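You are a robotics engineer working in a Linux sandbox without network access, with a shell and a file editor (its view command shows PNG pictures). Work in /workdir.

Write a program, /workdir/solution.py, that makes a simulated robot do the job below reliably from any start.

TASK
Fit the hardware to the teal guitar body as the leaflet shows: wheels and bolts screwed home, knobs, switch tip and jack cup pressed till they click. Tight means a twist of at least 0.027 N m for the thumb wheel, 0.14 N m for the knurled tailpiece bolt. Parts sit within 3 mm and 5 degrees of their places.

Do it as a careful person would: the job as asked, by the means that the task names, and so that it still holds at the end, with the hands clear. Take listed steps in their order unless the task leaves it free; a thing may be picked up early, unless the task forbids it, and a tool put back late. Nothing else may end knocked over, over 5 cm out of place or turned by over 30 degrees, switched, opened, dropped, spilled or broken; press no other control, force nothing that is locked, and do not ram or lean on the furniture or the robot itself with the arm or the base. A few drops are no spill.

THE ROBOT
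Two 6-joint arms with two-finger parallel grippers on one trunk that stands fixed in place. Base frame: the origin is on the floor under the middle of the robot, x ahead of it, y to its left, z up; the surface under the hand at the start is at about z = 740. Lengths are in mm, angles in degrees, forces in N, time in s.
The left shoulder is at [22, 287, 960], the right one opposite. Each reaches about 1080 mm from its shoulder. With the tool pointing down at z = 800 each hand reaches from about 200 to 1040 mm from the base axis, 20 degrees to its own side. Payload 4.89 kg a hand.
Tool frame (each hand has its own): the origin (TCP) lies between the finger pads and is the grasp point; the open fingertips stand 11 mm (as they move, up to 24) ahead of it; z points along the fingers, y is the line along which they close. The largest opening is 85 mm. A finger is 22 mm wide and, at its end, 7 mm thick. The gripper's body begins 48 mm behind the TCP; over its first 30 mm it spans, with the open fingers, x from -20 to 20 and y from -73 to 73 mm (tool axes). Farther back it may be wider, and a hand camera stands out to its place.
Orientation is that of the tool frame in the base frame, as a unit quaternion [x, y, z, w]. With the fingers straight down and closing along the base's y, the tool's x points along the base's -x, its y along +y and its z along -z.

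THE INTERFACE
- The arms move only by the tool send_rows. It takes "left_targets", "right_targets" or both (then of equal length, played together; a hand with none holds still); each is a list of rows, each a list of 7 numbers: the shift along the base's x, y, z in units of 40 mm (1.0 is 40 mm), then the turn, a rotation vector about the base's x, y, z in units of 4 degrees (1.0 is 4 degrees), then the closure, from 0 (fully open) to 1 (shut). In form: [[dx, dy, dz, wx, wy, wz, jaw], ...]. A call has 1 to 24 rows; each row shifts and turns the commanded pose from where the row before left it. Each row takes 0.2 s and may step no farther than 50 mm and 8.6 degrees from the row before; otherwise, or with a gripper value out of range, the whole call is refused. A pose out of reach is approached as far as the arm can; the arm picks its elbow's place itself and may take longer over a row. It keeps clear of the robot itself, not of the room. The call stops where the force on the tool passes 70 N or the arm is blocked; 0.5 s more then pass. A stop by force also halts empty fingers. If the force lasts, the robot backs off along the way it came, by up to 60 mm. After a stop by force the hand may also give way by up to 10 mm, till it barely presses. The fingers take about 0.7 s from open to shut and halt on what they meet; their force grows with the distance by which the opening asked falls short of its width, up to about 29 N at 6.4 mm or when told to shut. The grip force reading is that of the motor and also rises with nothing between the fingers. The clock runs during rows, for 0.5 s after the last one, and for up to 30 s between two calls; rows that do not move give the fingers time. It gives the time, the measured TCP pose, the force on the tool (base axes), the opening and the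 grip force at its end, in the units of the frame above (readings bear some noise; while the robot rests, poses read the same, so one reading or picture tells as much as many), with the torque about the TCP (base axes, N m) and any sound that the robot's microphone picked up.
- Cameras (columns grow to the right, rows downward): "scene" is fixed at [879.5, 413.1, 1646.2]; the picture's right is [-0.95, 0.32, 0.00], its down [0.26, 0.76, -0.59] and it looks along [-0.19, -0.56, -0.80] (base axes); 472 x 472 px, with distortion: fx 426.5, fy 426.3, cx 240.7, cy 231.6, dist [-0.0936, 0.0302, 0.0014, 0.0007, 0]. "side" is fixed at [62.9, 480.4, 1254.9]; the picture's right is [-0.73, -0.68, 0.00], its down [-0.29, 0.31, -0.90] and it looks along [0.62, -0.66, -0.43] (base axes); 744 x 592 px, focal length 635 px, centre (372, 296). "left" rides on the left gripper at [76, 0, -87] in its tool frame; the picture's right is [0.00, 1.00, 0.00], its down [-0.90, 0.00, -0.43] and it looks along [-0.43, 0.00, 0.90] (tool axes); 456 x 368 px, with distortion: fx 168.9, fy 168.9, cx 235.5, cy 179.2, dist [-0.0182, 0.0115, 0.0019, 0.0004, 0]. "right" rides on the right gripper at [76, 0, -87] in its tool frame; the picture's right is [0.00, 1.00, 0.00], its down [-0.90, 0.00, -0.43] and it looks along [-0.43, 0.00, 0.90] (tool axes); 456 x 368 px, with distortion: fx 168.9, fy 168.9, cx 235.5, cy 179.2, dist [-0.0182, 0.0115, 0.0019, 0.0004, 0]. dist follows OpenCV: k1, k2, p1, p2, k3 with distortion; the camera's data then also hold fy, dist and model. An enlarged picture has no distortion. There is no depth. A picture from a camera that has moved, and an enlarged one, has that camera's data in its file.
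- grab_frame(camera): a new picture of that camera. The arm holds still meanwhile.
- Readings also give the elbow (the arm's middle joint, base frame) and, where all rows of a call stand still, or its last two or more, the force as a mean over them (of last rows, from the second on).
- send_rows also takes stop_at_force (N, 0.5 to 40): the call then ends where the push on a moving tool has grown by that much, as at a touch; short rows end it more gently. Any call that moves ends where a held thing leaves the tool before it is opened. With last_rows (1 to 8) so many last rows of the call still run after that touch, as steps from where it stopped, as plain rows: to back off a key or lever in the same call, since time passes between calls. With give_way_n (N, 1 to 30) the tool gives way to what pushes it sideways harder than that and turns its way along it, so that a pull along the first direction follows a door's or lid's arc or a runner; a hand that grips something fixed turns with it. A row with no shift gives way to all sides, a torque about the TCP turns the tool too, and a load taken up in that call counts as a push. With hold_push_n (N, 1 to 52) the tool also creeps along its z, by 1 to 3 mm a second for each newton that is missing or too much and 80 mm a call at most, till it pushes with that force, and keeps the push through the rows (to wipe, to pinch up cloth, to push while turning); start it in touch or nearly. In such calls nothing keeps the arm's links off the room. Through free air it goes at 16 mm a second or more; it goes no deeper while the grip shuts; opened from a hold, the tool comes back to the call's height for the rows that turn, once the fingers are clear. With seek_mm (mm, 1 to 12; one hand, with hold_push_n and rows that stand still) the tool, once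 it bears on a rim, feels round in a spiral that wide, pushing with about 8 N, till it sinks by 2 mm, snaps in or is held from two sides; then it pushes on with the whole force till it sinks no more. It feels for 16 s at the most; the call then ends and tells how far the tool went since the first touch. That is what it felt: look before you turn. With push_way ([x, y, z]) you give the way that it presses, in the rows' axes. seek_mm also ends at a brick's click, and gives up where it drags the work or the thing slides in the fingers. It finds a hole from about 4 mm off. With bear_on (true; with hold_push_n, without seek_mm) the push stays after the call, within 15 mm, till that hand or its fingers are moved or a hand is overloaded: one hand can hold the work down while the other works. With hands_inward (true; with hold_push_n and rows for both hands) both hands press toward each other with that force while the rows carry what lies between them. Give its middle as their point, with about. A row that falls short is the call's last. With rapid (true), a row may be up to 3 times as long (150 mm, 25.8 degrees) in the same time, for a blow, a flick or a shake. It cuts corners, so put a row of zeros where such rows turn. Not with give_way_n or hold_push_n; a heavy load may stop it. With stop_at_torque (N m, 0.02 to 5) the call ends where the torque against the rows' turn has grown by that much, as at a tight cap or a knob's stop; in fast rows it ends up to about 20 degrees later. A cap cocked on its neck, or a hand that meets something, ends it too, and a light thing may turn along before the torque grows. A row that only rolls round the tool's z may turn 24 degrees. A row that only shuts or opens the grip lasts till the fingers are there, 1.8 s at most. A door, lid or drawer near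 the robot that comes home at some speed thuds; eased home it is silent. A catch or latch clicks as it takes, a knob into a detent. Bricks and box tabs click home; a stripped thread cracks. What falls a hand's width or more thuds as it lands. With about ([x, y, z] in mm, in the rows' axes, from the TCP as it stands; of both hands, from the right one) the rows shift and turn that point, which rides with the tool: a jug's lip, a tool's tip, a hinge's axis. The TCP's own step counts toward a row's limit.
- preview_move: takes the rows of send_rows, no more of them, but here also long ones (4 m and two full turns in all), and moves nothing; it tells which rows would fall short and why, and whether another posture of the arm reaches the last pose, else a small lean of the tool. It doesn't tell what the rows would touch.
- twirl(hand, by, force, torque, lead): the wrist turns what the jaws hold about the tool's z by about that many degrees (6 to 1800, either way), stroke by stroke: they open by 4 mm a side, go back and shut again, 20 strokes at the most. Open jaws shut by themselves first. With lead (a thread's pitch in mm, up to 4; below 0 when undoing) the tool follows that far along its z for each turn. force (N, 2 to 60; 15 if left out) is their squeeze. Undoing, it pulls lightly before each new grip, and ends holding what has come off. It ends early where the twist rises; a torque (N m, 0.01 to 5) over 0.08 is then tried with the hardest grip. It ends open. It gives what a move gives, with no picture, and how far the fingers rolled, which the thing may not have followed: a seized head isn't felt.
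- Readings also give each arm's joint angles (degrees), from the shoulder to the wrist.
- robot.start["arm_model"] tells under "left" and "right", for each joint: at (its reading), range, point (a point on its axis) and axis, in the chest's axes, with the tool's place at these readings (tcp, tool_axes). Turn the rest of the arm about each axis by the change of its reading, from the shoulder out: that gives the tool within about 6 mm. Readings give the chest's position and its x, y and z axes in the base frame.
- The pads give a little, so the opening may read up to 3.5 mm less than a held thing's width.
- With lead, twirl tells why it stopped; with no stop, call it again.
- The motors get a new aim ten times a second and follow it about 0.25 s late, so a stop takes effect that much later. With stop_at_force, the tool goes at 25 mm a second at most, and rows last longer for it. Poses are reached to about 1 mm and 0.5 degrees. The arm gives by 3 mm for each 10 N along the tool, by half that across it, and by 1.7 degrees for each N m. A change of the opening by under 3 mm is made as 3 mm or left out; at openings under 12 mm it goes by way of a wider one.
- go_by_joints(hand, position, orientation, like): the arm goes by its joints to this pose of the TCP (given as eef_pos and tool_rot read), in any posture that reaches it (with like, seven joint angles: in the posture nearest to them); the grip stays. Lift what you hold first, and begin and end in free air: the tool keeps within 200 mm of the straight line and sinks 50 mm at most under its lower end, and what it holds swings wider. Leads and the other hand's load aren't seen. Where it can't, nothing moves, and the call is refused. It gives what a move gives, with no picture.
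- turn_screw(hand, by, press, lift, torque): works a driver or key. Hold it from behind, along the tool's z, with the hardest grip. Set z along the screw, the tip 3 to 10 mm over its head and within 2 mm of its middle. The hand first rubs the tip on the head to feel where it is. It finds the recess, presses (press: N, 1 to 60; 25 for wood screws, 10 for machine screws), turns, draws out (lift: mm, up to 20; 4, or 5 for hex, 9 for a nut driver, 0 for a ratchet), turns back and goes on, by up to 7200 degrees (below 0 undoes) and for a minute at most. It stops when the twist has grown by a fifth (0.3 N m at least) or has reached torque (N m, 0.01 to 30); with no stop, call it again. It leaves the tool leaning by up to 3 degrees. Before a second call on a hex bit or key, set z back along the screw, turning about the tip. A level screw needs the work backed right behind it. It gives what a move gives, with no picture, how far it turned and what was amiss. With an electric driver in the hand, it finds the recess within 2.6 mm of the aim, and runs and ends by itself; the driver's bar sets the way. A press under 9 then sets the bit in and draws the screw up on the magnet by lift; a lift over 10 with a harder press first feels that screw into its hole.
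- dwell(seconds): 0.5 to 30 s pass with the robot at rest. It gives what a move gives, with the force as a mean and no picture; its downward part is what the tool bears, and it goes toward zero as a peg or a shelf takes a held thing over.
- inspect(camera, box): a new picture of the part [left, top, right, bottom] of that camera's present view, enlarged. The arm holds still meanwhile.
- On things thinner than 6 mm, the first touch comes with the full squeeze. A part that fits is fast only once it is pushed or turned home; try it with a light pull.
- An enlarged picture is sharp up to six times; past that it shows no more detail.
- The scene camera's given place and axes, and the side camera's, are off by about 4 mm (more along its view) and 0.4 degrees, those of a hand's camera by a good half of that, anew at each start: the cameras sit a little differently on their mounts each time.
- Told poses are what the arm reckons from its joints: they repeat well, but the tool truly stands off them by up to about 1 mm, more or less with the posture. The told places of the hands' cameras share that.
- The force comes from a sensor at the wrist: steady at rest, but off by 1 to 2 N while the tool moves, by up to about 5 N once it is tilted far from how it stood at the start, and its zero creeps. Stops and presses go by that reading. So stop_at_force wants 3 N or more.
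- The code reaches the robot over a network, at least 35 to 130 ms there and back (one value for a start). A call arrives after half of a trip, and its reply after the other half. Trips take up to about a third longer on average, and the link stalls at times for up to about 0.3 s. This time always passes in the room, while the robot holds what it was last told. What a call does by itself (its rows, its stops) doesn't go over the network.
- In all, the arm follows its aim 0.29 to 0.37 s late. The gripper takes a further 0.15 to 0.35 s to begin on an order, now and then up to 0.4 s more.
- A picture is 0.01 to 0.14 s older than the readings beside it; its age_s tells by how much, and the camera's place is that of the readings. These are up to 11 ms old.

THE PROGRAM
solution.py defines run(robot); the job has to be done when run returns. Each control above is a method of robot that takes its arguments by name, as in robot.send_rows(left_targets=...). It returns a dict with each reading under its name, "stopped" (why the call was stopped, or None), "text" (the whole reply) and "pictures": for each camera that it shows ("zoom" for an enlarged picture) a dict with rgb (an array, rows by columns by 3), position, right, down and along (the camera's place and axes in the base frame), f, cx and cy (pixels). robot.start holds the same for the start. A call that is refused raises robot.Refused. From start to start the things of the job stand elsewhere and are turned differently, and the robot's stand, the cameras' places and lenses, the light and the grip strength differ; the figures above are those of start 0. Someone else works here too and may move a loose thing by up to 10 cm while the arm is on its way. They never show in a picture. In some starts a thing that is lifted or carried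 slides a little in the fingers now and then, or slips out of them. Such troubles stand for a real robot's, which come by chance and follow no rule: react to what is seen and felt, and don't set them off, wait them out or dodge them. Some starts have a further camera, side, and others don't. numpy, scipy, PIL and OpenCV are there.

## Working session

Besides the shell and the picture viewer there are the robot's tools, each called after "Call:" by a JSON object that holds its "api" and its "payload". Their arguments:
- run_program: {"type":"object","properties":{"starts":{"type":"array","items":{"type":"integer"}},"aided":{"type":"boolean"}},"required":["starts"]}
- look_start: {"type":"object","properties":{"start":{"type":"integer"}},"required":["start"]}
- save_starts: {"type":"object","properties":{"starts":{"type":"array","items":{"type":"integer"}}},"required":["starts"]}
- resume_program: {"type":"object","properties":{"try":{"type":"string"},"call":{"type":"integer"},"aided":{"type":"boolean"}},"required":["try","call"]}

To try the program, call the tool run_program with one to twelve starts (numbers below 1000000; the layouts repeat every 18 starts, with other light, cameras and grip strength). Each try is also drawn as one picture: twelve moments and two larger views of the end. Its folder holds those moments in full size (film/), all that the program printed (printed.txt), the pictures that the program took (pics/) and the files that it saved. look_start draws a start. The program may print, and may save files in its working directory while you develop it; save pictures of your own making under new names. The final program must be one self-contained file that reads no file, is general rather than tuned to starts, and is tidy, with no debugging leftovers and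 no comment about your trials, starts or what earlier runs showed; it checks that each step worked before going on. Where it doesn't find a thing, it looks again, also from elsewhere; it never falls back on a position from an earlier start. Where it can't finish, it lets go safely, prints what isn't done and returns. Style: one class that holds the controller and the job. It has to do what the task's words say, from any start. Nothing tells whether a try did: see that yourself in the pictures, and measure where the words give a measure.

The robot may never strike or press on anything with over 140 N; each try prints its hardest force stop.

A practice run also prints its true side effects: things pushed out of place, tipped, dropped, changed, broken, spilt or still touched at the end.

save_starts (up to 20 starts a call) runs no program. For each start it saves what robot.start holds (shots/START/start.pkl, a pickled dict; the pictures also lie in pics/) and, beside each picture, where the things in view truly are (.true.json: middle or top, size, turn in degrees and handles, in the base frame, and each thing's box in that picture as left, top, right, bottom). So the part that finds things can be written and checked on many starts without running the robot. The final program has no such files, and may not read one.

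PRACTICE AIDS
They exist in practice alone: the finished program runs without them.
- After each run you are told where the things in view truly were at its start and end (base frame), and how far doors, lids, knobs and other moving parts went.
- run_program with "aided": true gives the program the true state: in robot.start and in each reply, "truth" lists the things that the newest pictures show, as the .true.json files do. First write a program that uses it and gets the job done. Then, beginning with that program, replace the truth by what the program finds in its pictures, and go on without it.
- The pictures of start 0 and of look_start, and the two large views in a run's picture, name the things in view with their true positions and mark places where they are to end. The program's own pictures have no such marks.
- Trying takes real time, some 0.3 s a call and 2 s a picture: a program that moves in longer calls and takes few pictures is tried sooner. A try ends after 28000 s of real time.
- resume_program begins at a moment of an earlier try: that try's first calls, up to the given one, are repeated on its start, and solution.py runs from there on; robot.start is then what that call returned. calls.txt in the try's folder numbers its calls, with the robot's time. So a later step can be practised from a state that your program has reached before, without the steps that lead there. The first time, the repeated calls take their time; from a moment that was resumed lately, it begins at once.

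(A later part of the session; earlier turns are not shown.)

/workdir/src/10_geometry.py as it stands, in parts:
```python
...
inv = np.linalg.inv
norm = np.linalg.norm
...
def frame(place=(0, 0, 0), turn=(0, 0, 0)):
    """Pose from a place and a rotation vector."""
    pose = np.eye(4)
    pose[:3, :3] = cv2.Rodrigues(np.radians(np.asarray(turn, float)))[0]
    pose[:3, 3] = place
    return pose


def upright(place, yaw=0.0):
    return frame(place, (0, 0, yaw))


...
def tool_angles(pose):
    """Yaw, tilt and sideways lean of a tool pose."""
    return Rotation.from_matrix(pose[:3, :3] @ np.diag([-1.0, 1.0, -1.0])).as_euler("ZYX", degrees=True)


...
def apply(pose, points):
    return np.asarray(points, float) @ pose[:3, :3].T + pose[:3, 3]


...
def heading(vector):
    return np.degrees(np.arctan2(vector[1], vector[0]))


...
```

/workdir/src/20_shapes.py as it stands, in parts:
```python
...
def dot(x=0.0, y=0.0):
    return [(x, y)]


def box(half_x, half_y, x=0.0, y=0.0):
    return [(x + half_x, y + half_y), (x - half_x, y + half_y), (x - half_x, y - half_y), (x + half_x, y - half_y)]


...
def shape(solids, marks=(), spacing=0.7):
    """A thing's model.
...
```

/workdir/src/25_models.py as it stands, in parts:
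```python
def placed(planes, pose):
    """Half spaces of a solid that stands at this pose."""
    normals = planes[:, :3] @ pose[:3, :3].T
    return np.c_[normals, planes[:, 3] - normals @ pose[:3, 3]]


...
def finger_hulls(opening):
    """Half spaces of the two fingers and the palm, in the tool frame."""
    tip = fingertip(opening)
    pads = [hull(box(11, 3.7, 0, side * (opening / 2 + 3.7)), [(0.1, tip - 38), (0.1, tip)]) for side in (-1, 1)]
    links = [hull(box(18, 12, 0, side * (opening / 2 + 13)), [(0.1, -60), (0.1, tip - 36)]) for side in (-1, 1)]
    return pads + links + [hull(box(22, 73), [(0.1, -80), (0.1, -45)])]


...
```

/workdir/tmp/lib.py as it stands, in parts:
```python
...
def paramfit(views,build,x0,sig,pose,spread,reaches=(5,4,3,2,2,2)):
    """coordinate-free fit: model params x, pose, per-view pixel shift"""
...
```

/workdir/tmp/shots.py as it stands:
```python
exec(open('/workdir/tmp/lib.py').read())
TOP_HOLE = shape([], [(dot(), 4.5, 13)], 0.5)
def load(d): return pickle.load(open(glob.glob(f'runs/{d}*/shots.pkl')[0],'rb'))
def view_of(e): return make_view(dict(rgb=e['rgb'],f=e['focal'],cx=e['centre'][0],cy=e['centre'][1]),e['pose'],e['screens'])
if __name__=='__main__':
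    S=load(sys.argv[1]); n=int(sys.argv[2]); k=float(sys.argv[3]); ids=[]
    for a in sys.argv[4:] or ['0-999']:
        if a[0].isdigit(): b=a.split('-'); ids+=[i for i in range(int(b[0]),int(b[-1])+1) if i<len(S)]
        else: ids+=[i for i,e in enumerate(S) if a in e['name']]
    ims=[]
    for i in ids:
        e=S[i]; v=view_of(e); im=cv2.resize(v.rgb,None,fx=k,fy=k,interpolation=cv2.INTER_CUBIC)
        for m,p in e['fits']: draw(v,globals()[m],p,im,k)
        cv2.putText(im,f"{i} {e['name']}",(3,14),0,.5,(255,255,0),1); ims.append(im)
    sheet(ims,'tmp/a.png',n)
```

```bash
cd /workdir && sed -n '/plan right \[56.59/,/^\[17\]/p' runs/016_start56/log.txt | cut -c1-200; python tmp/shots.py 016_start56 3 1 15-17 20-22; grep -v '^  #' runs/016_start57/log.txt | sed -n '/step bridge 0/,$p' | cut -c1-170 | head -24; grep calibrate runs/016_start57/log.txt
```

```text
 plan right [56.59 30.   -0.  ] [ 867.65 -487.31  779.58] 85 True
  #53 t109/16 l 15  [479.9, 419.6, 999.8] [0.0, 0.0, -0.3] F[0.4, -0.4, 0.1] Tz0.01 w85.2 g0.1 
  #54 t113/4 r 16  [866.7, -486.4, 824.7] [56.5, 30.1, -0.0] F[-0.3, -0.2, 1.2] Tz-0.02 w84.8 g0.0 
[15] sight pickup [ 0.16  0.46 -0.17] 0.0 [np.float64(0.81)]
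  #56 t115/1 r 2  [867.7, -487.0, 793.6] [56.5, 30.1, -0.0] F[0.1, 0.2, 1.3] Tz-0.03 w84.8 g0.1 
  #57 t116/2 r 5 {'stop_at_force': 5} [867.5, -487.0, 780.1] [56.5, 30.1, -0.0] F[0.7, -0.2, 1.6] Tz-0.05 w84.8 g0.1 
  #58 t119/3 r 1  [868.5, -486.4, 785.3] [56.2, 30.1, -0.1] F[-0.3, 0.4, 11.9] Tz-0.14 w40.4 g26.0 
  #59 t121/3 r 4  [867.6, -486.9, 804.4] [56.4, 30.1, 0.1] F[-0.1, -0.7, -1.1] Tz-0.08 w37.6 g25.9 
  #60 t127/6 r 24  [759.5, -164.1, 866.0] [-20.8, 29.9, 0.2] F[-0.2, -0.4, -1.2] Tz-0.05 w37.6 g25.8 
  #61 t130/5 r 11  [810.1, -17.0, 866.2] [-45.0, 29.9, 0.0] F[-0.3, -0.5, -1.3] Tz-0.05 w37.6 g25.3 
[16] hold pickup [3.87 4.34 0.02] [ 0.06 -0.06 -0.35] 0.16
  #63 t131/2 r 3  [804.3, -17.5, 832.3] [-44.8, 29.9, 0.2] F[-1.2, -1.0, 4.1] Tz-0.01 w37.6 g25.6 
  #64 t133/1 r 5 {'stop_at_force': 3} [804.9, -17.2, 832.1] [-45.0, 30.0, 0.1] F[0.3, -0.3, 1.0] Tz-0.02 w37.6 g25.1 stopped in row 3 (rightF's lin
  #65 t134/1 r 1  [804.3, -17.9, 832.1] [-45.0, 30.0, 0.1] F[-0.2, 0.3, 0.2] Tz0.01 w40.8 g0.1 
 plan right [-45.43   0.     0.  ] [805.74 -11.81 822.4 ] 49.0 False
  #66 t136/1 r 1  [803.7, -17.9, 849.4] [-45.0, 29.9, 0.2] F[-0.2, -0.7, -0.9] Tz-0.06 w40.8 g0.0 
  #67 t137/1 r 6  [805.7, -11.0, 867.1] [-45.3, 0.0, 0.1] F[-0.4, -0.1, -0.6] Tz-0.05 w48.8 g0.0 
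[17] sight pickup [-3.57 -2.56 -0.  ] 0.0 [np.float64(0.18)]
 === step bridge 0
 plan right [-59.78 -20.    -0.  ] [ 726.04 -595.32  767.75] 27.0 False
[46] sight bridge [0.71 2.33 0.27] 0.0 [np.float64(0.86)]
 TROUBLE the arm was stopped (stopped in row 8 (right hand): the held thing left the tool; the commanded pose is now the measured one)
 === step bridge 1
[47] body [0.06 0.23 2.22] 0.33 0.72 0.81
[48] on site bridge [-0.25  2.98  9.37] 0.54 0.11
[49] survey [ 743.9 -351.2  740. ]
 enter bridge [ 758.01 -447.78  791.35] 0.0 1.42
 plan right [-82.4   0.    0. ] [ 758.01 -447.78  810.2 ] 27.0 False
[50] sight bridge [ 4.05 -1.95 -0.2 ] 0.0 [np.float64(0.49)]
 TROUBLE the fingers did not close on it
 === step bridge 2
[51] body [-0.55 -0.09  2.26] 0.34 0.71 0.8
[52] on site bridge [-0.5   2.61  9.58] -0.05 0.12
 plan right [-82.4   0.    0. ] [ 762.06 -449.73  810.  ] 27.0 False
[53] sight bridge [ 0.32 -0.19 -0.21] 0.0 [np.float64(0.48)]
 TROUBLE the fingers did not close on it
 === step bridge 3
[54] body [0.23 0.14 2.34] 0.34 0.71 0.8
[55] on site bridge [-0.46  3.07  9.51] 0.56 0.11
 plan right [-82.7   0.    0. ] [ 762.38 -449.92  809.79] 27.0 False
[56] sight bridge [-0.18  1.08 -0.19] 0.0 [np.float64(0.5)]
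 TROUBLE the fingers did not close on it
 calibrate left 4 [-0.23 -0.16 -4.94  0.04  0.1   0.24  2.44  0.21 -0.22] 4.89
 calibrate right 4 [ 0.31 -0.61  3.84  0.17 -0.08  0.19 -0.72  0.24 -0.  ] 1.37
```

View /workdir/tmp/a.png

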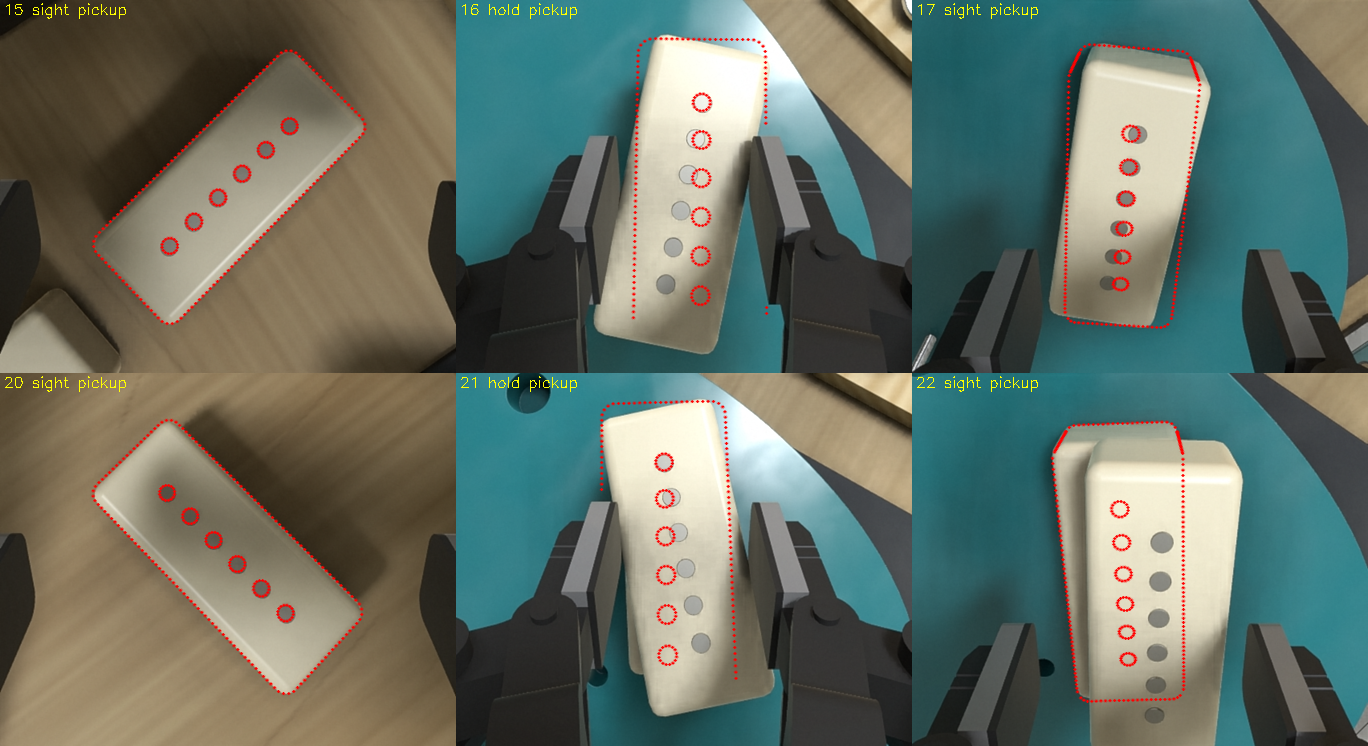

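```bash
cd /workdir && sed -n '/^\[28\]/,/^\[33\]/p' runs/016_start54/log.txt | cut -c1-330; echo; sed -n '/^\[46\] sight bridge/,/^\[47\]/p' runs/016_start57/log.txt | cut -c1-250; python tmp/shots.py 016_start57 3 1 46 47 49 50; sed -n '100,108p' runs/016_start55/calls.txt | cut -c1-200
```

```text
[28] hold pickup [-0.05 -0.04 -0.08] [-0.1   0.15 -0.04] 0.72
[29] site [ 0.51  0.09 -0.27] 0.01 0.91
  #114 t205/3 r 7  [708.9, -258.1, 826.2] [-0.2, -0.3, 0.5] F[0.3, -0.1, -0.3] Tz0.02 w35.3 g32.3 
  #115 t207/3 r 11 {'stop_at_force': 4} [709.8, -257.9, 820.1] [-0.2, -0.3, 0.5] F[1.2, -0.1, -1.1] Tz0.03 w35.3 g31.7 stopped in row 7 (rightF's lin
 foot pickup -2.27
  #116 t226/34 r 3 {'hold_push_n': 6, 'seek_mm': 3, 'push_way': [0, 0, -1]} [711.0, -258.3, 808.5] [0.2, 0.1, 0.1] F[-0.1, 8.0, -0.6] Tz-0.3 w34.8 g31.7 the right tool went since the first touch: [1.5, -0.8, 0.1]
 felt pickup -13.88
  #117 t228/3 r 1  [711.0, -258.1, 808.3] [0.2, 0.1, 0.1] F[0.2, 0.1, 1.1] Tz0.01 w41.3 g0.0 
  #118 t230/1 r 3  [710.2, -261.0, 845.5] [0.7, -0.1, -0.3] F[-0.3, 0.2, 0.3] Tz-0.02 w41.3 g0.0 
[30] on site pickup [  1.13  -0.34 -16.82] -0.02 0.7
 === step thumb wheel 0
 plan right [30. -0. -0.] [743.65 132.12 780.32] 34.0 False
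  #120 t231/1 r 1  [710.1, -261.3, 847.4] [0.7, -0.1, -0.3] F[-0.5, 0.5, 0.3] Tz0.0 w41.3 g0.0 
  #121 t235/3 r 14  [744.4, 129.1, 825.6] [30.7, 0.1, -0.3] F[0.4, -0.4, 0.9] Tz0.01 w34.3 g0.0 
[31] sight thumb wheel [-0.73  0.47  0.31] 0.0 [np.float64(0.81)]
  #123 t236/1 r 2  [743.8, 129.8, 795.2] [30.7, 0.1, -0.3] F[0.0, 0.0, 0.9] Tz0.0 w34.3 g0.0 
  #124 t238/1 r 5 {'stop_at_force': 5} [743.7, 129.6, 781.0] [30.7, 0.1, -0.3] F[-0.6, -0.3, 0.5] Tz0.02 w34.3 g0.1 
  #125 t239/1 r 1  [743.7, 129.6, 781.0] [30.7, 0.1, -0.3] F[-0.8, -0.3, 0.8] Tz0.02 w19.7 g31.7 
  #126 t241/2 r 4  [743.9, 129.6, 805.6] [30.7, 0.1, -0.3] F[-0.6, -0.3, 0.3] Tz-0.02 w19.7 g32.2 
  #127 t243/3 r 10  [685.2, -122.5, 850.5] [0.3, 0.0, -0.9] F[0.2, 0.0, 0.9] Tz-0.02 w19.7 g31.6 
[32] hold thumb wheel [ 0.04 -0.04  0.07] [-0.2  -0.37  0.  ] 0.77
[33] site [ 0.24 -0.14  0.  ] 0.0 0.7

[46] sight bridge [0.71 2.33 0.27] 0.0 [np.float64(0.86)]
  #174 t654/1 r 2  [726.5, -593.0, 781.8] [-59.9, -20.3, 0.0] F[0.3, -0.2, -0.5] Tz-0.02 w25.9 g0.1 
  #175 t656/1 r 5 {'stop_at_force': 5} [726.9, -592.9, 768.2] [-59.9, -20.3, 0.0] F[0.6, 0.4, -0.6] Tz-0.04 w25.9 g0.0 
  #176 t658/1 r 1  [726.9, -593.0, 768.3] [-59.8, -20.2, 0.0] F[0.4, 0.2, -0.7] Tz-0.03 w12.8 g44.0 
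  #177 t659/2 r 4  [726.9, -592.9, 792.8] [-59.8, -20.3, 0.1] F[0.7, 0.0, -1.1] Tz-0.06 w12.8 g43.6 
  #178 t662/2 r 14  [743.9, -351.2, 840.8] [-24.7, -20.5, -0.4] F[0.8, 0.1, 0.0] Tz-0.01 w0.0 g35.5 stopped in row 8 (right hand): the held thing left the tool; the commanded pose is now the measured one
 TROUBLE the arm was stopped (stopped in row 8 (right hand): the held thing left the tool; the commanded pose is now the measured one)
 === step bridge 1
  #179 t663/1 r 3  [743.9, -351.4, 880.0] [-24.7, -20.4, -0.1] F[0.6, 0.1, -0.8] Tz-0.04 w0.0 g35.2 
  #180 t666/2 r 8  [789.8, -271.5, 1094.4] [0.1, 0.0, -0.1] F[-0.1, 0.1, 0.0] Tz-0.01 w85.1 g0.1 
[47] body [0.06 0.23 2.22] 0.33 0.72 0.81
100 176.5 s send_rows
101 178.0 s send_rows
102 180.6 s send_rows
103 180.7 s inspect
104 180.8 s inspect
105 182.0 s send_rows
106 185.3 s send_rows
107 250.4 s twirl
108 314.6 s twirl
```

View /workdir/tmp/a.png

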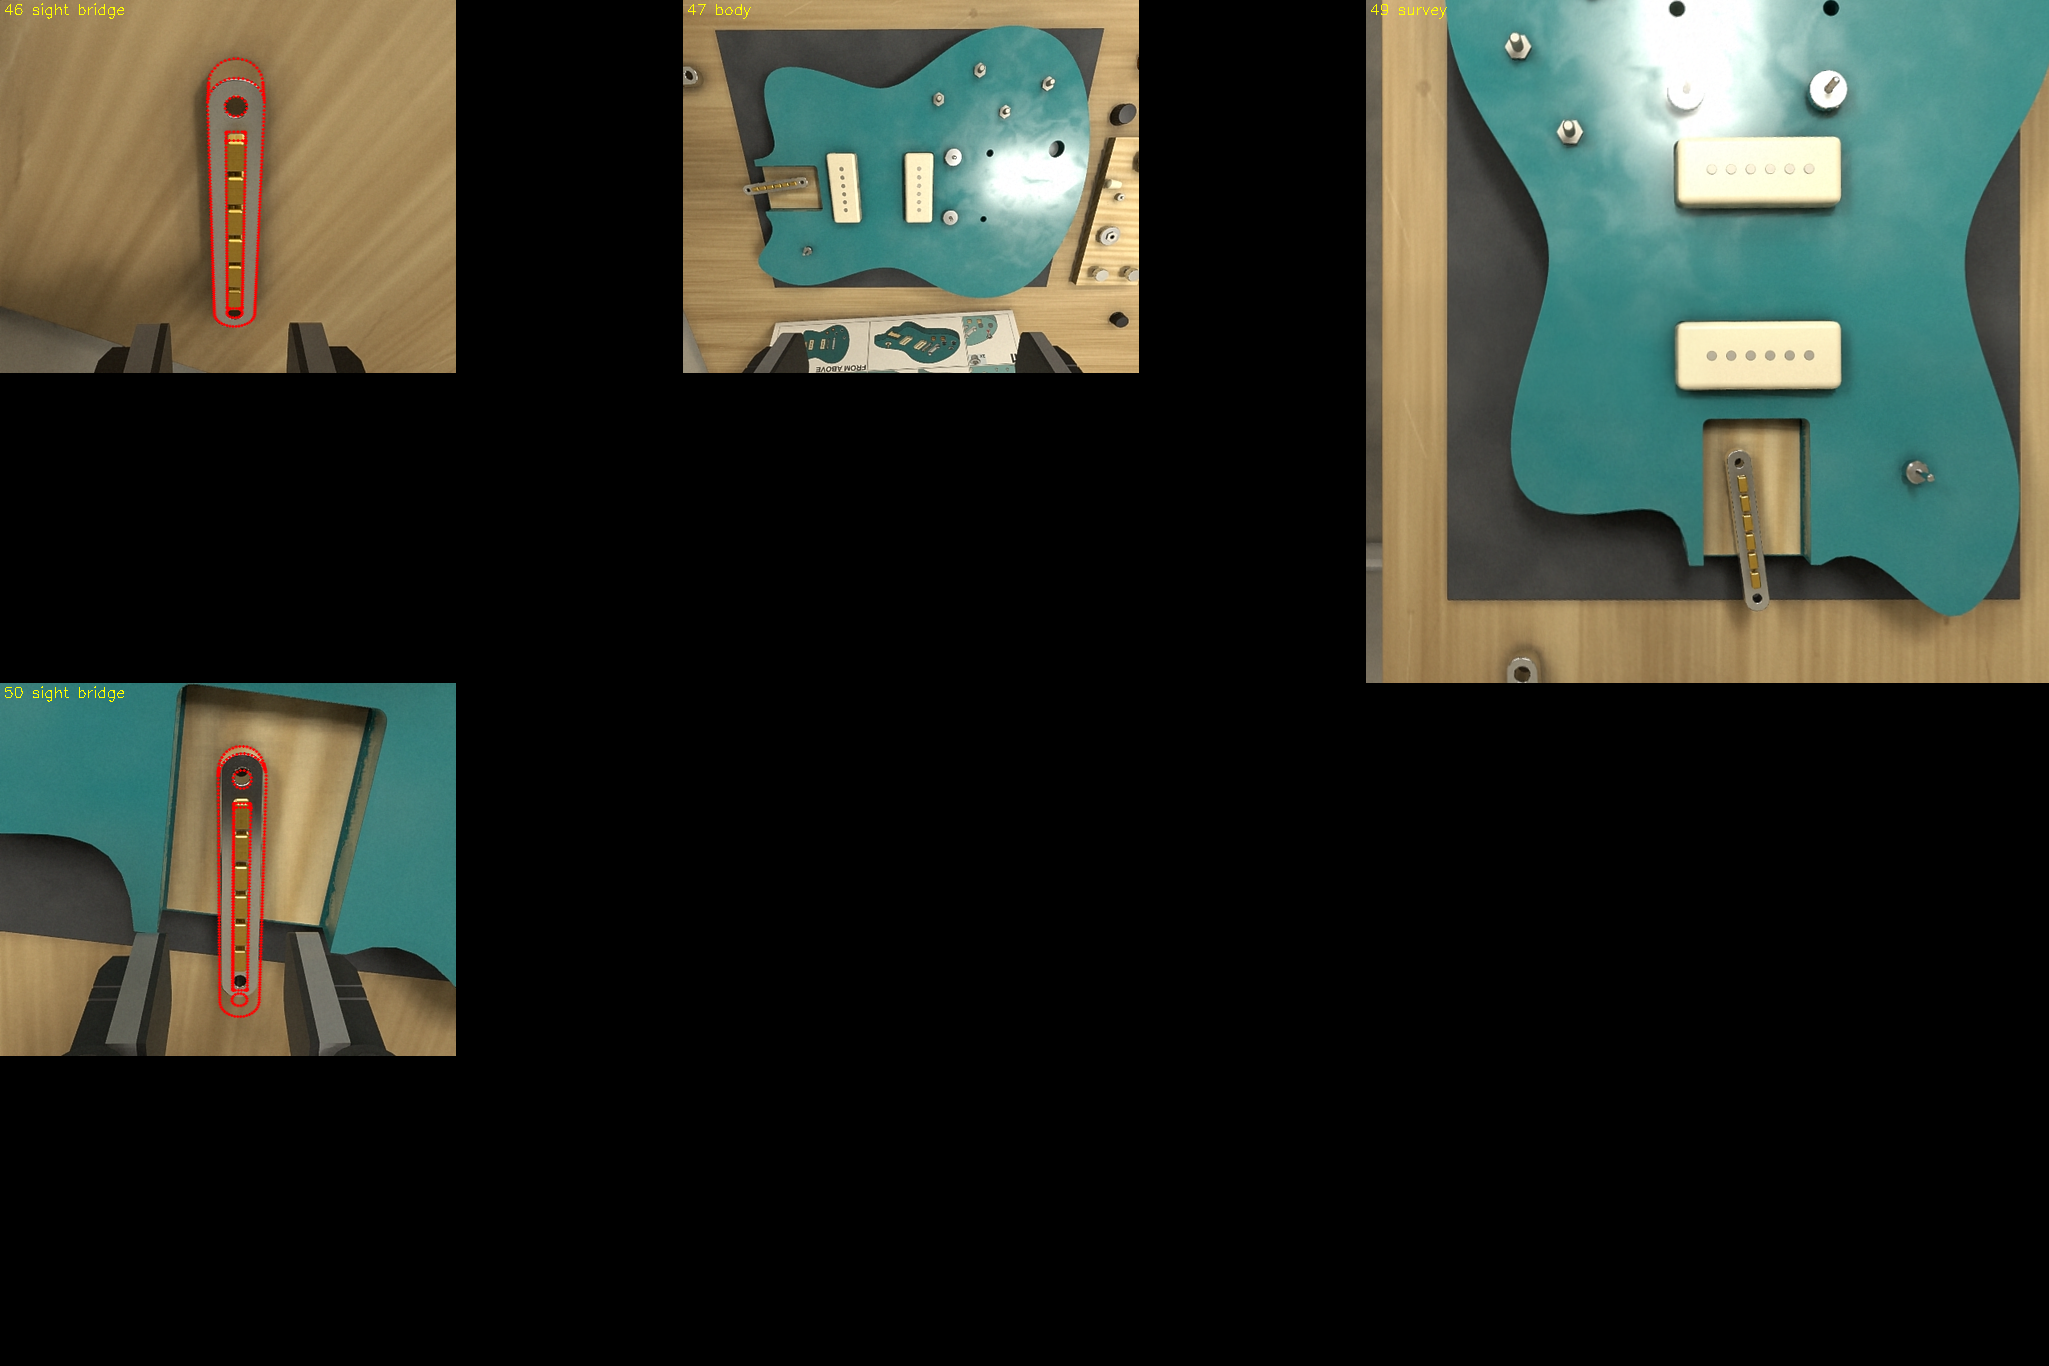

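```bash
cd /workdir && cat > tmp/err.py <<'E'
exec(open('/workdir/tmp/shots.py').read().split("if __name__")[0])
names = {'PICKUP':'cream pickup','BRIDGE':'six-saddle bridge','TAILPIECE':'tailpiece','RING':'cream switch ring','WHEEL':'thumb wheel','BOLT':'knurled tailpiece bolt','ORANGE_KNOB':'orange ribbed knob','BLACK_KNOB':'black ribbed knob','TIP':'cream switch tip','CUP':'jack cup'}
for d in sys.argv[2:]:
    S=load(d); print(d)
    for i,e in enumerate(S):
        for m,p in e['fits']:
            if not any(k in e['name'] for k in sys.argv[1].split(',')): continue
            T=e['truth'] or []
            if m in names:
                c=apply(p,(0,0,globals()[m].height/2)); ts=[t for t in T if t['name']==names[m]]
                if not ts: continue
                t=min(ts,key=lambda t:norm(np.array(t['centre'])-c)); er=c-t['centre']
                R=upright((0,0,0),tool_angles(e['tool'])[0])[:3,:3]
                print(i,e['name'],'err',er,'tool',R.T@er,tool_angles(e['tool'])[:2],t['yaw'],t['tilt'])
            else:
                ts=[t for t in T if t['name']=='teal guitar body']
                if ts:
                    t=ts[0]; B=upright((*t['centre'][:2],785),t['yaw']+90)@frame((0,98.7,0)); print(i,e['name'],m,(inv(B)@p)[:3,3],round(heading((inv(B)@p)[:3,0]),2),t['centre'],t['yaw'])
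E
python tmp/err.py pickup,site,holes 016_start54 016_start55 | head -70
```

```text
016_start54
2 holes HOLE_PAIR [ 0.91  0.12 -1.7 ] -0.03 [710.0, -172.0, 775.0] -90.0
3 holes HOLE_PAIR [ 0.72  0.8  -1.96] -0.1 [710.0, -172.0, 775.0] -90.0
4 holes HOLE_PAIR [-0.61  0.02 -2.1 ] -0.04 [710.0, -172.0, 775.0] -90.0
5 holes HOLE_PAIR [ 2.13 -0.09 -2.09] -0.08 [710.0, -172.0, 775.0] -90.0
6 holes HOLE_PAIR [-1.65  1.36 -1.89] -0.11 [710.0, -172.0, 775.0] -90.0
7 holes HOLE_PAIR [-1.95  1.48 -1.2 ] -0.13 [710.0, -172.0, 775.0] -90.0
8 holes HOLE_PAIR [-1.91 -2.34 -1.44] -0.23 [710.0, -172.0, 775.0] -90.0
9 holes HOLE_PAIR [ 1.81  2.19 -1.33] -0.34 [710.0, -172.0, 775.0] -90.0
15 sight pickup err [ 0.69 -0.47 -0.29] tool [ 0.25 -0.79 -0.29] [38.36 35.08] 98.0 0
16 hold pickup err [-0.01 -0.18 -1.19] tool [ 0.08 -0.16 -1.19] [-30.25  34.57] 60.0 1
17 sight pickup err [ 0.26  0.21 -0.48] tool [ 0.12  0.31 -0.48] [-30.49   0.14] 60.0 0
18 hold pickup err [ 1.29 -0.   -0.8 ] tool [ 1.29  0.01 -0.8 ] [-0.46  0.34] 90.0 0
19 site CAVITY [  0.43 -88.54   0.04] -0.21 [710.0, -172.0, 775.0] -90.0
20 on site pickup err [ 0.01 -0.18 -0.72] tool [ 0.01 -0.18 -0.72] [-0.   -0.23] 90.0 0
21 sight pickup err [ 0.42 -0.76 -0.27] tool [-0.67 -0.56 -0.27] [78.9  24.99] -41.0 0
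22 hold pickup err [ 0.04 -0.86  1.22] tool [ 0.27 -0.82  1.22] [-15.25  25.01] -105.0 0
23 sight pickup err [-0.06  0.32 -0.64] tool [-0.14  0.29 -0.64] [-15.74  -0.23] -105.0 0
24 hold pickup err [ 1.05 -0.52 -0.31] tool [ 1.05 -0.52 -0.31] [-0.34 -0.23] -90.0 0
25 site CAVITY [   0.21 -184.56   -0.17] -0.2 [710.0, -172.0, 775.0] -90.0
26 hold pickup err [ 1.17 -0.5  -0.59] tool [ 1.17 -0.5  -0.59] [-0.23 -0.34] -90.0 1
27 site CAVITY [   0.25 -184.54    0.08] -0.17 [710.0, -172.0, 775.0] -90.0
28 hold pickup err [ 1.85 -0.02 -1.17] tool [ 1.85 -0.01 -1.17] [-0.23 -0.34] -90.0 1
29 site CAVITY [   0.21 -184.33   -0.27] -0.19 [710.0, -172.0, 775.0] -90.0
30 on site pickup err [ 0.82 -0.07 -0.82] tool [ 0.82 -0.08 -0.82] [ 0.69 -0.11] -90.0 0
33 site POST [-36.57 -46.43   0.  ] -0.21 [710.0, -172.0, 775.0] -90.0
35 site POST [-36.56 -46.56   0.01] -0.21 [710.0, -172.0, 775.0] -90.0
37 on site thumb wheel err [ 0.95  0.07 -0.32] tool [ 0.95  0.07 -0.32] [0.23 0.11] 86.0 0
39 on site thumb wheel err [0.22 0.61 0.18] tool [0.22 0.61 0.18] [-0.34  0.  ] -57.0 0
40 on site thumb wheel err [0.43 0.31 0.39] tool [0.49 0.19 0.39] [14.71  0.21] -124.0 0
43 on site thumb wheel err [78.84  1.44  4.2 ] tool [78.84  1.28  4.2 ] [ 0.11 -0.23] -124.0 0
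46 site POST [ 36.92 -45.76   0.03] 0.42 [708.0, -173.0, 775.0] -90.0
48 on site thumb wheel err [0.13 0.41 0.23] tool [0.13 0.41 0.23] [0.   0.23] 92.0 0
50 on site thumb wheel err [-0.08 -0.54  0.2 ] tool [-0.08 -0.54  0.2 ] [-0.11 -0.  ] 31.0 0
52 on site thumb wheel err [-0.11  0.2   0.07] tool [-0.11  0.2   0.07] [-0.11  0.23] -20.0 0
53 on site thumb wheel err [-0.23  0.05  0.12] tool [-0.21  0.11  0.12] [14.93 -0.11] -18.0 0
55 on site thumb wheel err [-0.26  0.28 -0.06] tool [-0.26  0.28 -0.06] [0.23 0.11] -18.0 0
56 on site thumb wheel err [ 0.09 -0.18  0.19] tool [ 0.04 -0.2   0.19] [15.06  0.16] -17.0 0
016_start55
2 holes HOLE_PAIR [ 0.16  2.74 -2.65] 0.1 [710.0, -322.0, 775.0] -90.0
3 holes HOLE_PAIR [-0.12  2.19 -2.89] 0.18 [710.0, -322.0, 775.0] -90.0
4 holes HOLE_PAIR [ 2.69 -0.07 -3.06] 0.05 [710.0, -322.0, 775.0] -90.0
5 holes HOLE_PAIR [-0.18 -2.64 -0.98] -0.11 [710.0, -322.0, 775.0] -90.0
6 holes HOLE_PAIR [-0.62 -2.14 -0.62] -0.17 [710.0, -322.0, 775.0] -90.0
7 holes HOLE_PAIR [ 1.76 -1.32 -0.64] -0.2 [710.0, -322.0, 775.0] -90.0
8 holes HOLE_PAIR [-1.87 -0.34 -0.47] -0.21 [710.0, -322.0, 775.0] -90.0
14 sight pickup err [ 0.16 -0.91 -0.2 ] tool [ 0.92  0.03 -0.2 ] [-82.01 -15.01] 8.0 0
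15 hold pickup err [ 1.31  0.31 -0.56] tool [ 1.31  0.32 -0.56] [ -0.41 -14.82] 90.0 0
16 site CAVITY [ -0.61 -88.33   0.12] -0.26 [710.0, -322.0, 775.0] -90.0
17 hold pickup err [ 2.12 -0.11 -0.52] tool [ 2.12 -0.11 -0.52] [  0.08 -15.29] 90.0 1
18 site CAVITY [ -0.32 -88.19   0.16] -0.24 [710.0, -322.0, 775.0] -90.0
19 on site pickup err [-0.36  0.5  -0.5 ] tool [-0.36  0.5  -0.5 ] [ 0.34 -0.23] 90.0 0
20 sight pickup err [ 0.07 -0.08 -0.19] tool [-0.01 -0.1  -0.19] [45.59 15.05] 106.0 0
21 hold pickup err [-0.39 -0.38 -0.38] tool [-0.38 -0.38 -0.38] [-0.34 15.06] 90.0 0
22 sight pickup err [-0.38 -0.38  0.14] tool [-0.37 -0.38  0.14] [-0.57 -0.23] 90.0 0
23 hold pickup err [-0.35  0.15  0.07] tool [-0.35  0.15  0.07] [-0.57 -0.12] 90.0 0
24 site CAVITY [  -0.41 -184.51    0.05] -0.27 [710.0, -322.0, 775.0] -90.0
25 on site pickup err [-0.34 -0.25 -0.44] tool [-0.34 -0.26 -0.44] [-0.23 -0.  ] 90.0 0
28 site POST [-36.98 -46.44  -0.  ] -0.32 [710.0, -322.0, 775.0] -90.0
30 on site thumb wheel err [-0.55  0.55  0.42] tool [-0.55  0.55  0.42] [ 0.11 -0.  ] 31.0 0
32 on site thumb wheel err [-0.49  0.13  1.55] tool [-0.49  0.14  1.55] [ 0.11 -0.11] -90.0 0
33 on site thumb wheel err [-0.32  0.22  1.3 ] tool [-0.33  0.22  1.3 ] [-0.11  0.  ] -90.0 0
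36 on site thumb wheel err [77.59  0.66  5.14] tool [77.59  0.81  5.14] [-0.11  0.23] -90.0 0
39 site POST [ 36.98 -46.15   0.06] 0.16 [707.0, -322.0, 775.0] -90.0
41 on site thumb wheel err [-0.16  0.19  0.29] tool [-0.16  0.19  0.29] [0. 0.] -89.0 0
42 on site thumb wheel err [-0.29  0.23  0.13] tool [-0.29  0.23  0.13] [0.11 0.11] -85.0 0
45 site POST_PAIR [ -0.33 -45.95  -0.13] -0.73 [707.0, -322.0, 775.0] -89.0
46 on site bridge err [-0.63  0.34 -0.25] tool [-0.63  0.34 -0.25] [-0.34 -0.11] 90.0 0
49 site HOLE_PAIR [-0.02  0.06  0.15] -0.4 [707.0, -322.0, 775.0] -89.0
50 on site tailpiece err [-0.17 -0.33 -0.17] tool [-0.17 -0.33 -0.17] [-0.    0.11] -89.0 0
```

```bash
cd /workdir && python tmp/shots.py 016_start54 2 2 18 24 && cp tmp/a.png tmp/b.png && python tmp/shots.py 016_start55 2 2 15 23 && python -c "
import cv2,numpy as np
a=cv2.imread('tmp/a.png');b=cv2.imread('tmp/b.png');w=a.shape[1]//2
cv2.imwrite('tmp/a.png',np.hstack([i[:,k*w+220:k*w+680] for i in (b,a) for k in (0,1)]))"
```

```text
(no output)
```

View /workdir/tmp/a.png

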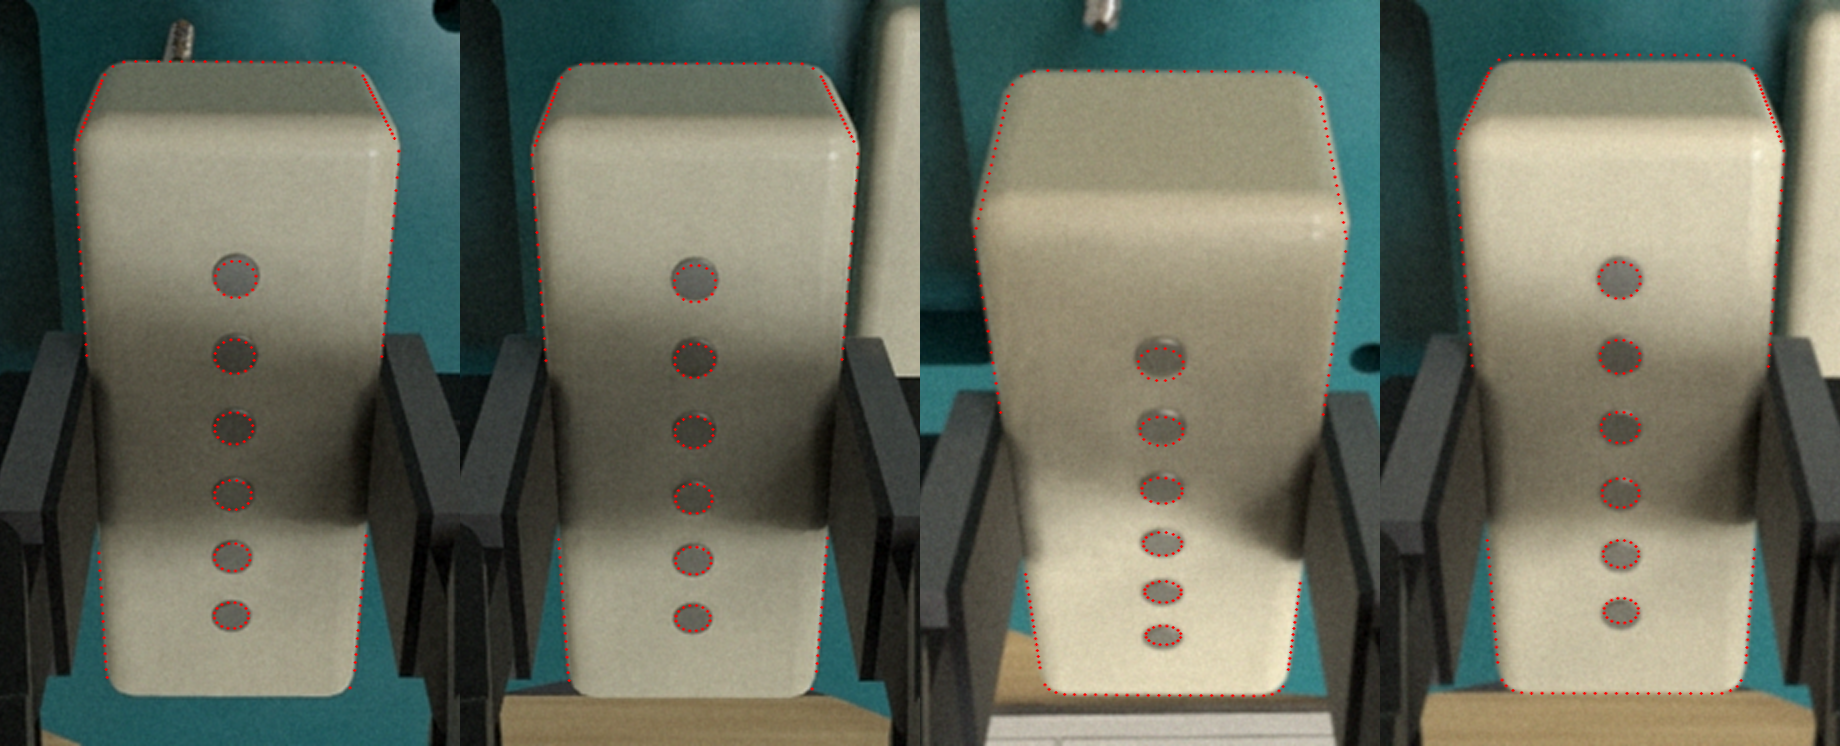

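```bash
cd /workdir && sed -i 's/return pads + links + \[hull(box(22, 73), \[(0.1, -80), (0.1, -45)\])\]/return pads + links + [hull(box(20, 73), [(0.1, -80), (0.1, -48)])]/' src/25_models.py && cat > tmp/g1.py <<'E'
exec(open('/workdir/tmp/shots.py').read().split("if __name__")[0])
def build(L,W,rb,rt,ph,pr,H):
    c=1-.5**.5
    return shape([(box(L-4,W-4),[(4-rb,0,0),(4-c*rb,c*rb,0),(4,rb,0),(4,H-rt,0),(4-c*rt,H-c*rt,0),(4-rt,H,0)])]+[(dot(x),[(pr,H-.5,0),(pr,H,1),(pr,H+ph,1)]) for x in np.arange(-25,26,10)],spacing=1.0)
for d in ('016_start54','016_start55','016_start57'):
    S=load(d)
    for i,e in enumerate(S):
        if e['name']=='hold pickup':
            v=view_of(e); v.screens=[placed(p,e['tool']) for p in finger_hulls(35.3)]
            x,p,sh=paramfit([v],build,[42.5,17.5,2.3,2.3,.6,2.4,28],[.01,.01,1,1,.5,.3,.01],e['fits'][0][1],(2,1,1,1,1,1))
            t=min([t for t in e['truth'] if t['name']=='cream pickup'],key=lambda t:norm(np.array(t['centre'])-p[:3,3]))
            print(d,i,x,(inv(e['fits'][0][1])@p)[:3,3],apply(p,(0,0,14))-t['centre'],t['size'],t['foot_top_z'],sh)
E
python tmp/g1.py
```

```text
016_start54 16 [42.5  17.5   2.3   2.91  0.65  2.74 28.  ] [ 0.02 -0.07  0.51] [ 0.03 -0.24 -0.68] [35.0, 85.0, 28.0] [826.0, 855.0] [[-0.   -0.01]]
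016_start54 18 [42.5  17.5   3.35  3.55  0.37  2.59 28.  ] [-1.16  0.07  0.87] [0.17 0.04 0.07] [35.0, 85.0, 28.0] [825.0, 853.0] [[0.   0.01]]
016_start54 22 [42.5  17.5   2.3   2.84  0.61  2.68 28.  ] [-0.75  0.13 -1.55] [-0.23 -0.55 -0.34] [35.0, 85.0, 28.0] [823.0, 851.0] [[-0. -0.]]
016_start54 24 [42.5  17.5   3.43  3.38  0.37  2.58 28.  ] [-1.17  0.21  0.75] [-0.07 -0.43  0.43] [35.0, 85.0, 28.0] [825.0, 853.0] [[-0.    0.01]]
016_start54 26 [42.5  17.5   3.46  3.55  0.31  2.59 28.  ] [-1.23  0.3   0.99] [-0.03 -0.39  0.4 ] [35.0, 85.0, 28.0] [826.0, 855.0] [[-0.    0.01]]
016_start54 28 [42.5  17.5   3.41  3.48  0.36  2.58 28.  ] [-1.15  0.34  0.97] [ 0.69  0.11 -0.2 ] [35.0, 85.0, 28.0] [827.0, 855.0] [[0.   0.01]]
016_start55 15 [42.5  17.5   3.04  3.44  0.23  2.57 28.  ] [-1.72 -0.04  1.08] [-0.54  0.3   0.53] [35.0, 85.0, 28.0] [825.0, 853.0] [[0.   0.01]]
016_start55 17 [42.5  17.5   3.03  3.45  0.25  2.58 28.  ] [-1.8  -0.13  1.16] [ 0.18 -0.17  0.64] [35.0, 85.0, 28.0] [825.0, 854.0] [[0.   0.01]]
016_start55 21 [42.5  17.5   2.2   3.06  0.58  2.6  28.  ] [-0.05  0.12  0.2 ] [-0.38 -0.34 -0.18] [35.0, 85.0, 28.0] [825.0, 853.0] [[ 0.   -0.01]]
016_start55 23 [42.5  17.5   3.61  3.4   0.32  2.54 28.  ] [-0.21  0.13  0.53] [-0.7   0.22  0.61] [35.0, 85.0, 28.0] [824.0, 852.0] [[0.   0.01]]
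016_start57 16 [42.5  17.5   2.3   3.39  0.55  2.63 28.  ] [0.11 0.05 1.15] [-0.46  0.43  1.74] [35.0, 85.0, 28.0] [824.0, 853.0] [[0. 0.]]
016_start57 18 [42.5  17.5   2.3   3.31  0.55  2.63 28.  ] [ 0.06 -0.03  0.99] [0.44 0.09 1.86] [35.0, 85.0, 28.0] [824.0, 852.0] [[0. 0.]]
016_start57 22 [42.5  17.5   2.3   2.27  0.42  2.34 28.  ] [-0.47 -0.31  0.23] [-9.33  4.58  6.92] [35.0, 85.0, 28.0] [818.0, 847.0] [[-0. -0.]]
016_start57 24 [42.5  17.5   3.29  3.69  0.29  2.59 28.  ] [-1.26  0.1   1.48] [-0.01  0.32  2.53] [35.0, 85.0, 28.0] [824.0, 852.0] [[0.   0.02]]
016_start57 26 [42.5  17.5   3.54  3.69  0.29  2.6  28.  ] [-1.28  0.08  1.45] [-0.59  0.53  2.38] [35.0, 85.0, 28.0] [824.0, 853.0] [[0.   0.02]]
```

```bash
cd /workdir && python tmp/err.py sight,hold,site,holes 016_start57 | cut -c1-130 | head -42; grep -A12 'bounds' runs/016_start57/log.txt | cut -c1-150 | head -5
```

```text
016_start57
2 holes HOLE_PAIR [ 2.65 -1.28 -3.98] 0.18 [760.0, -272.0, 775.0] -90.0
3 holes HOLE_PAIR [ 3.94 -0.06 -3.4 ] 0.14 [760.0, -272.0, 775.0] -90.0
4 holes HOLE_PAIR [ 3.17  1.78 -3.28] 0.3 [760.0, -272.0, 775.0] -90.0
5 holes HOLE_PAIR [ 1.11 -3.72 -3.77] 0.25 [760.0, -272.0, 775.0] -90.0
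6 holes HOLE_PAIR [-1.01  0.22  5.67] 0.24 [760.0, -272.0, 775.0] -90.0
7 holes HOLE_PAIR [-0.56 -0.02  2.51] 0.07 [760.0, -272.0, 775.0] -90.0
8 holes HOLE_PAIR [-0.32  0.23  2.37] 0.44 [760.0, -272.0, 775.0] -90.0
9 holes HOLE_PAIR [-0.58 -0.22  2.53] -0.15 [760.0, -272.0, 775.0] -90.0
15 sight pickup err [ 0.43 -0.86  0.85] tool [-0.53 -0.8   0.85] [60.11 19.82] 150.0 0
16 hold pickup err [-0.54  0.41  0.59] tool [-0.54  0.42  0.59] [ 0.44 19.58] 90.0 0
17 site CAVITY [ -0.29 -88.57   0.07] -0.01 [760.0, -272.0, 775.0] -90.0
18 hold pickup err [0.39 0.11 0.86] tool [0.39 0.11 0.86] [-0.32 19.81] 90.0 0
19 site CAVITY [  0.34 -88.64   0.06] -0.02 [760.0, -272.0, 775.0] -90.0
20 on site pickup err [0.18 0.71 0.91] tool [0.18 0.71 0.91] [-0.11 -0.  ] 90.0 0
21 sight pickup err [ 1.69  0.17 -0.07] tool [ 1.14  1.26 -0.07] [-42.   -35.01] -87.0 0
22 hold pickup err [-9.09  4.81  6.69] tool [-9.09  4.8   6.69] [ -0.04 -35.02] -79.0 1
23 sight pickup err [0.81 1.12 0.37] tool [0.81 1.11 0.37] [0.23 0.23] -80.0 0
24 hold pickup err [1.36 0.29 1.04] tool [1.36 0.29 1.04] [ 0.   -0.34] -90.0 0
25 site CAVITY [   0.13 -185.08    0.07] 0.08 [760.0, -272.0, 775.0] -90.0
26 hold pickup err [0.82 0.51 0.93] tool [0.83 0.51 0.93] [ 0.12 -0.92] -90.0 1
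27 site CAVITY [  -0.1  -184.62    0.1 ] 0.06 [760.0, -272.0, 775.0] -90.0
28 on site pickup err [-0.57  0.28  0.9 ] tool [-0.57  0.28  0.9 ] [0.   0.57] -90.0 0
29 sight thumb wheel err [0.5 1.2 0.8] tool [0.79 1.03 0.8 ] [14.82  0.65] -90.0 0
30 hold thumb wheel err [1.25 0.39 0.07] tool [1.25 0.4  0.07] [-0.11  1.38] -105.0 2
31 site POST [-36.33 -46.15   0.1 ] 0.0 [760.0, -272.0, 775.0] -90.0
32 hold thumb wheel err [0.96 0.33 0.49] tool [0.96 0.33 0.49] [-0.11  2.52] -105.0 2
33 site POST [-36.52 -46.15   0.11] 0.0 [760.0, -272.0, 775.0] -90.0
35 on site thumb wheel err [0.27 1.02 1.89] tool [0.27 1.02 1.89] [ 0.   -0.23] 104.0 0
36 on site thumb wheel err [-0.61  0.74  2.04] tool [-0.61  0.74  2.04] [ 0.34 -0.23] -45.0 0
37 sight thumb wheel err [ -4.38 -64.11   0.84] tool [-20.88 -60.77   0.84] [15.06  0.33] -90.0 0
39 on site thumb wheel err [74.58  1.04 -0.03] tool [74.57  1.18 -0.03] [-0.11  0.  ] -45.0 0
40 sight thumb wheel err [0.08 1.3  0.88] tool [0.08 1.3  0.88] [-0.11  0.  ] -90.0 0
41 hold thumb wheel err [0.24 0.6  0.84] tool [0.24 0.6  0.84] [0.46 0.12] -89.0 1
42 site POST [ 37.32 -45.92   0.13] 0.14 [765.0, -273.0, 775.0] -90.0
44 on site thumb wheel err [-0.16  0.26  2.37] tool [-0.16  0.25  2.37] [-0.11  0.11] -163.0 0
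45 on site thumb wheel err [-0.14  0.26  1.26] tool [-0.14  0.26  1.26] [-0.11 -0.34] -88.0 0
46 sight bridge err [0.16 1.17 0.84] tool [-0.93  0.73  0.84] [-59.66 -20.03] -150.0 0
48 on site bridge err [  0.61 236.94  24.87] tool [  0.61 236.94  24.87] [-0.    0.23] -172.0 0
50 sight bridge err [ 0.06  4.27 15.15] tool [-4.22  0.64 15.15] [-82.13   0.24] -172.0 0
52 on site bridge err [ -0.19 236.48  25.08] tool [ -0.19 236.48  25.08] [0.   0.23] -172.0 0
53 sight bridge err [ 0.38  4.08 14.94] tool [-4.    0.9  14.94] [-82.62   0.07] -172.0 0
[1] bounds [ 992. -308.] 4.0 0.66 -682.0 0.81
  #7 t22/5 r 13  [400.3, -461.5, 1000.4] [0.0, -0.2, 0.0] F[0.1, 0.4, 0.0] Tz0.0 w0.0 g24.6 
  #8 t26/5 l 19  [702.7, -153.3, 988.1] [-19.9, -0.0, -0.2] F[0.3, 0.2, 0.2] Tz0.0 w85.1 g0.0 
[2] holes [ 4.46 -0.91 -3.98] 0.97
  #10 t28/2 l 6  [751.3, -173.3, 843.7] [0.0, -14.9, 0.0] F[0.6, -0.6, 0.2] Tz0.04 w85.1 g0.1 
```

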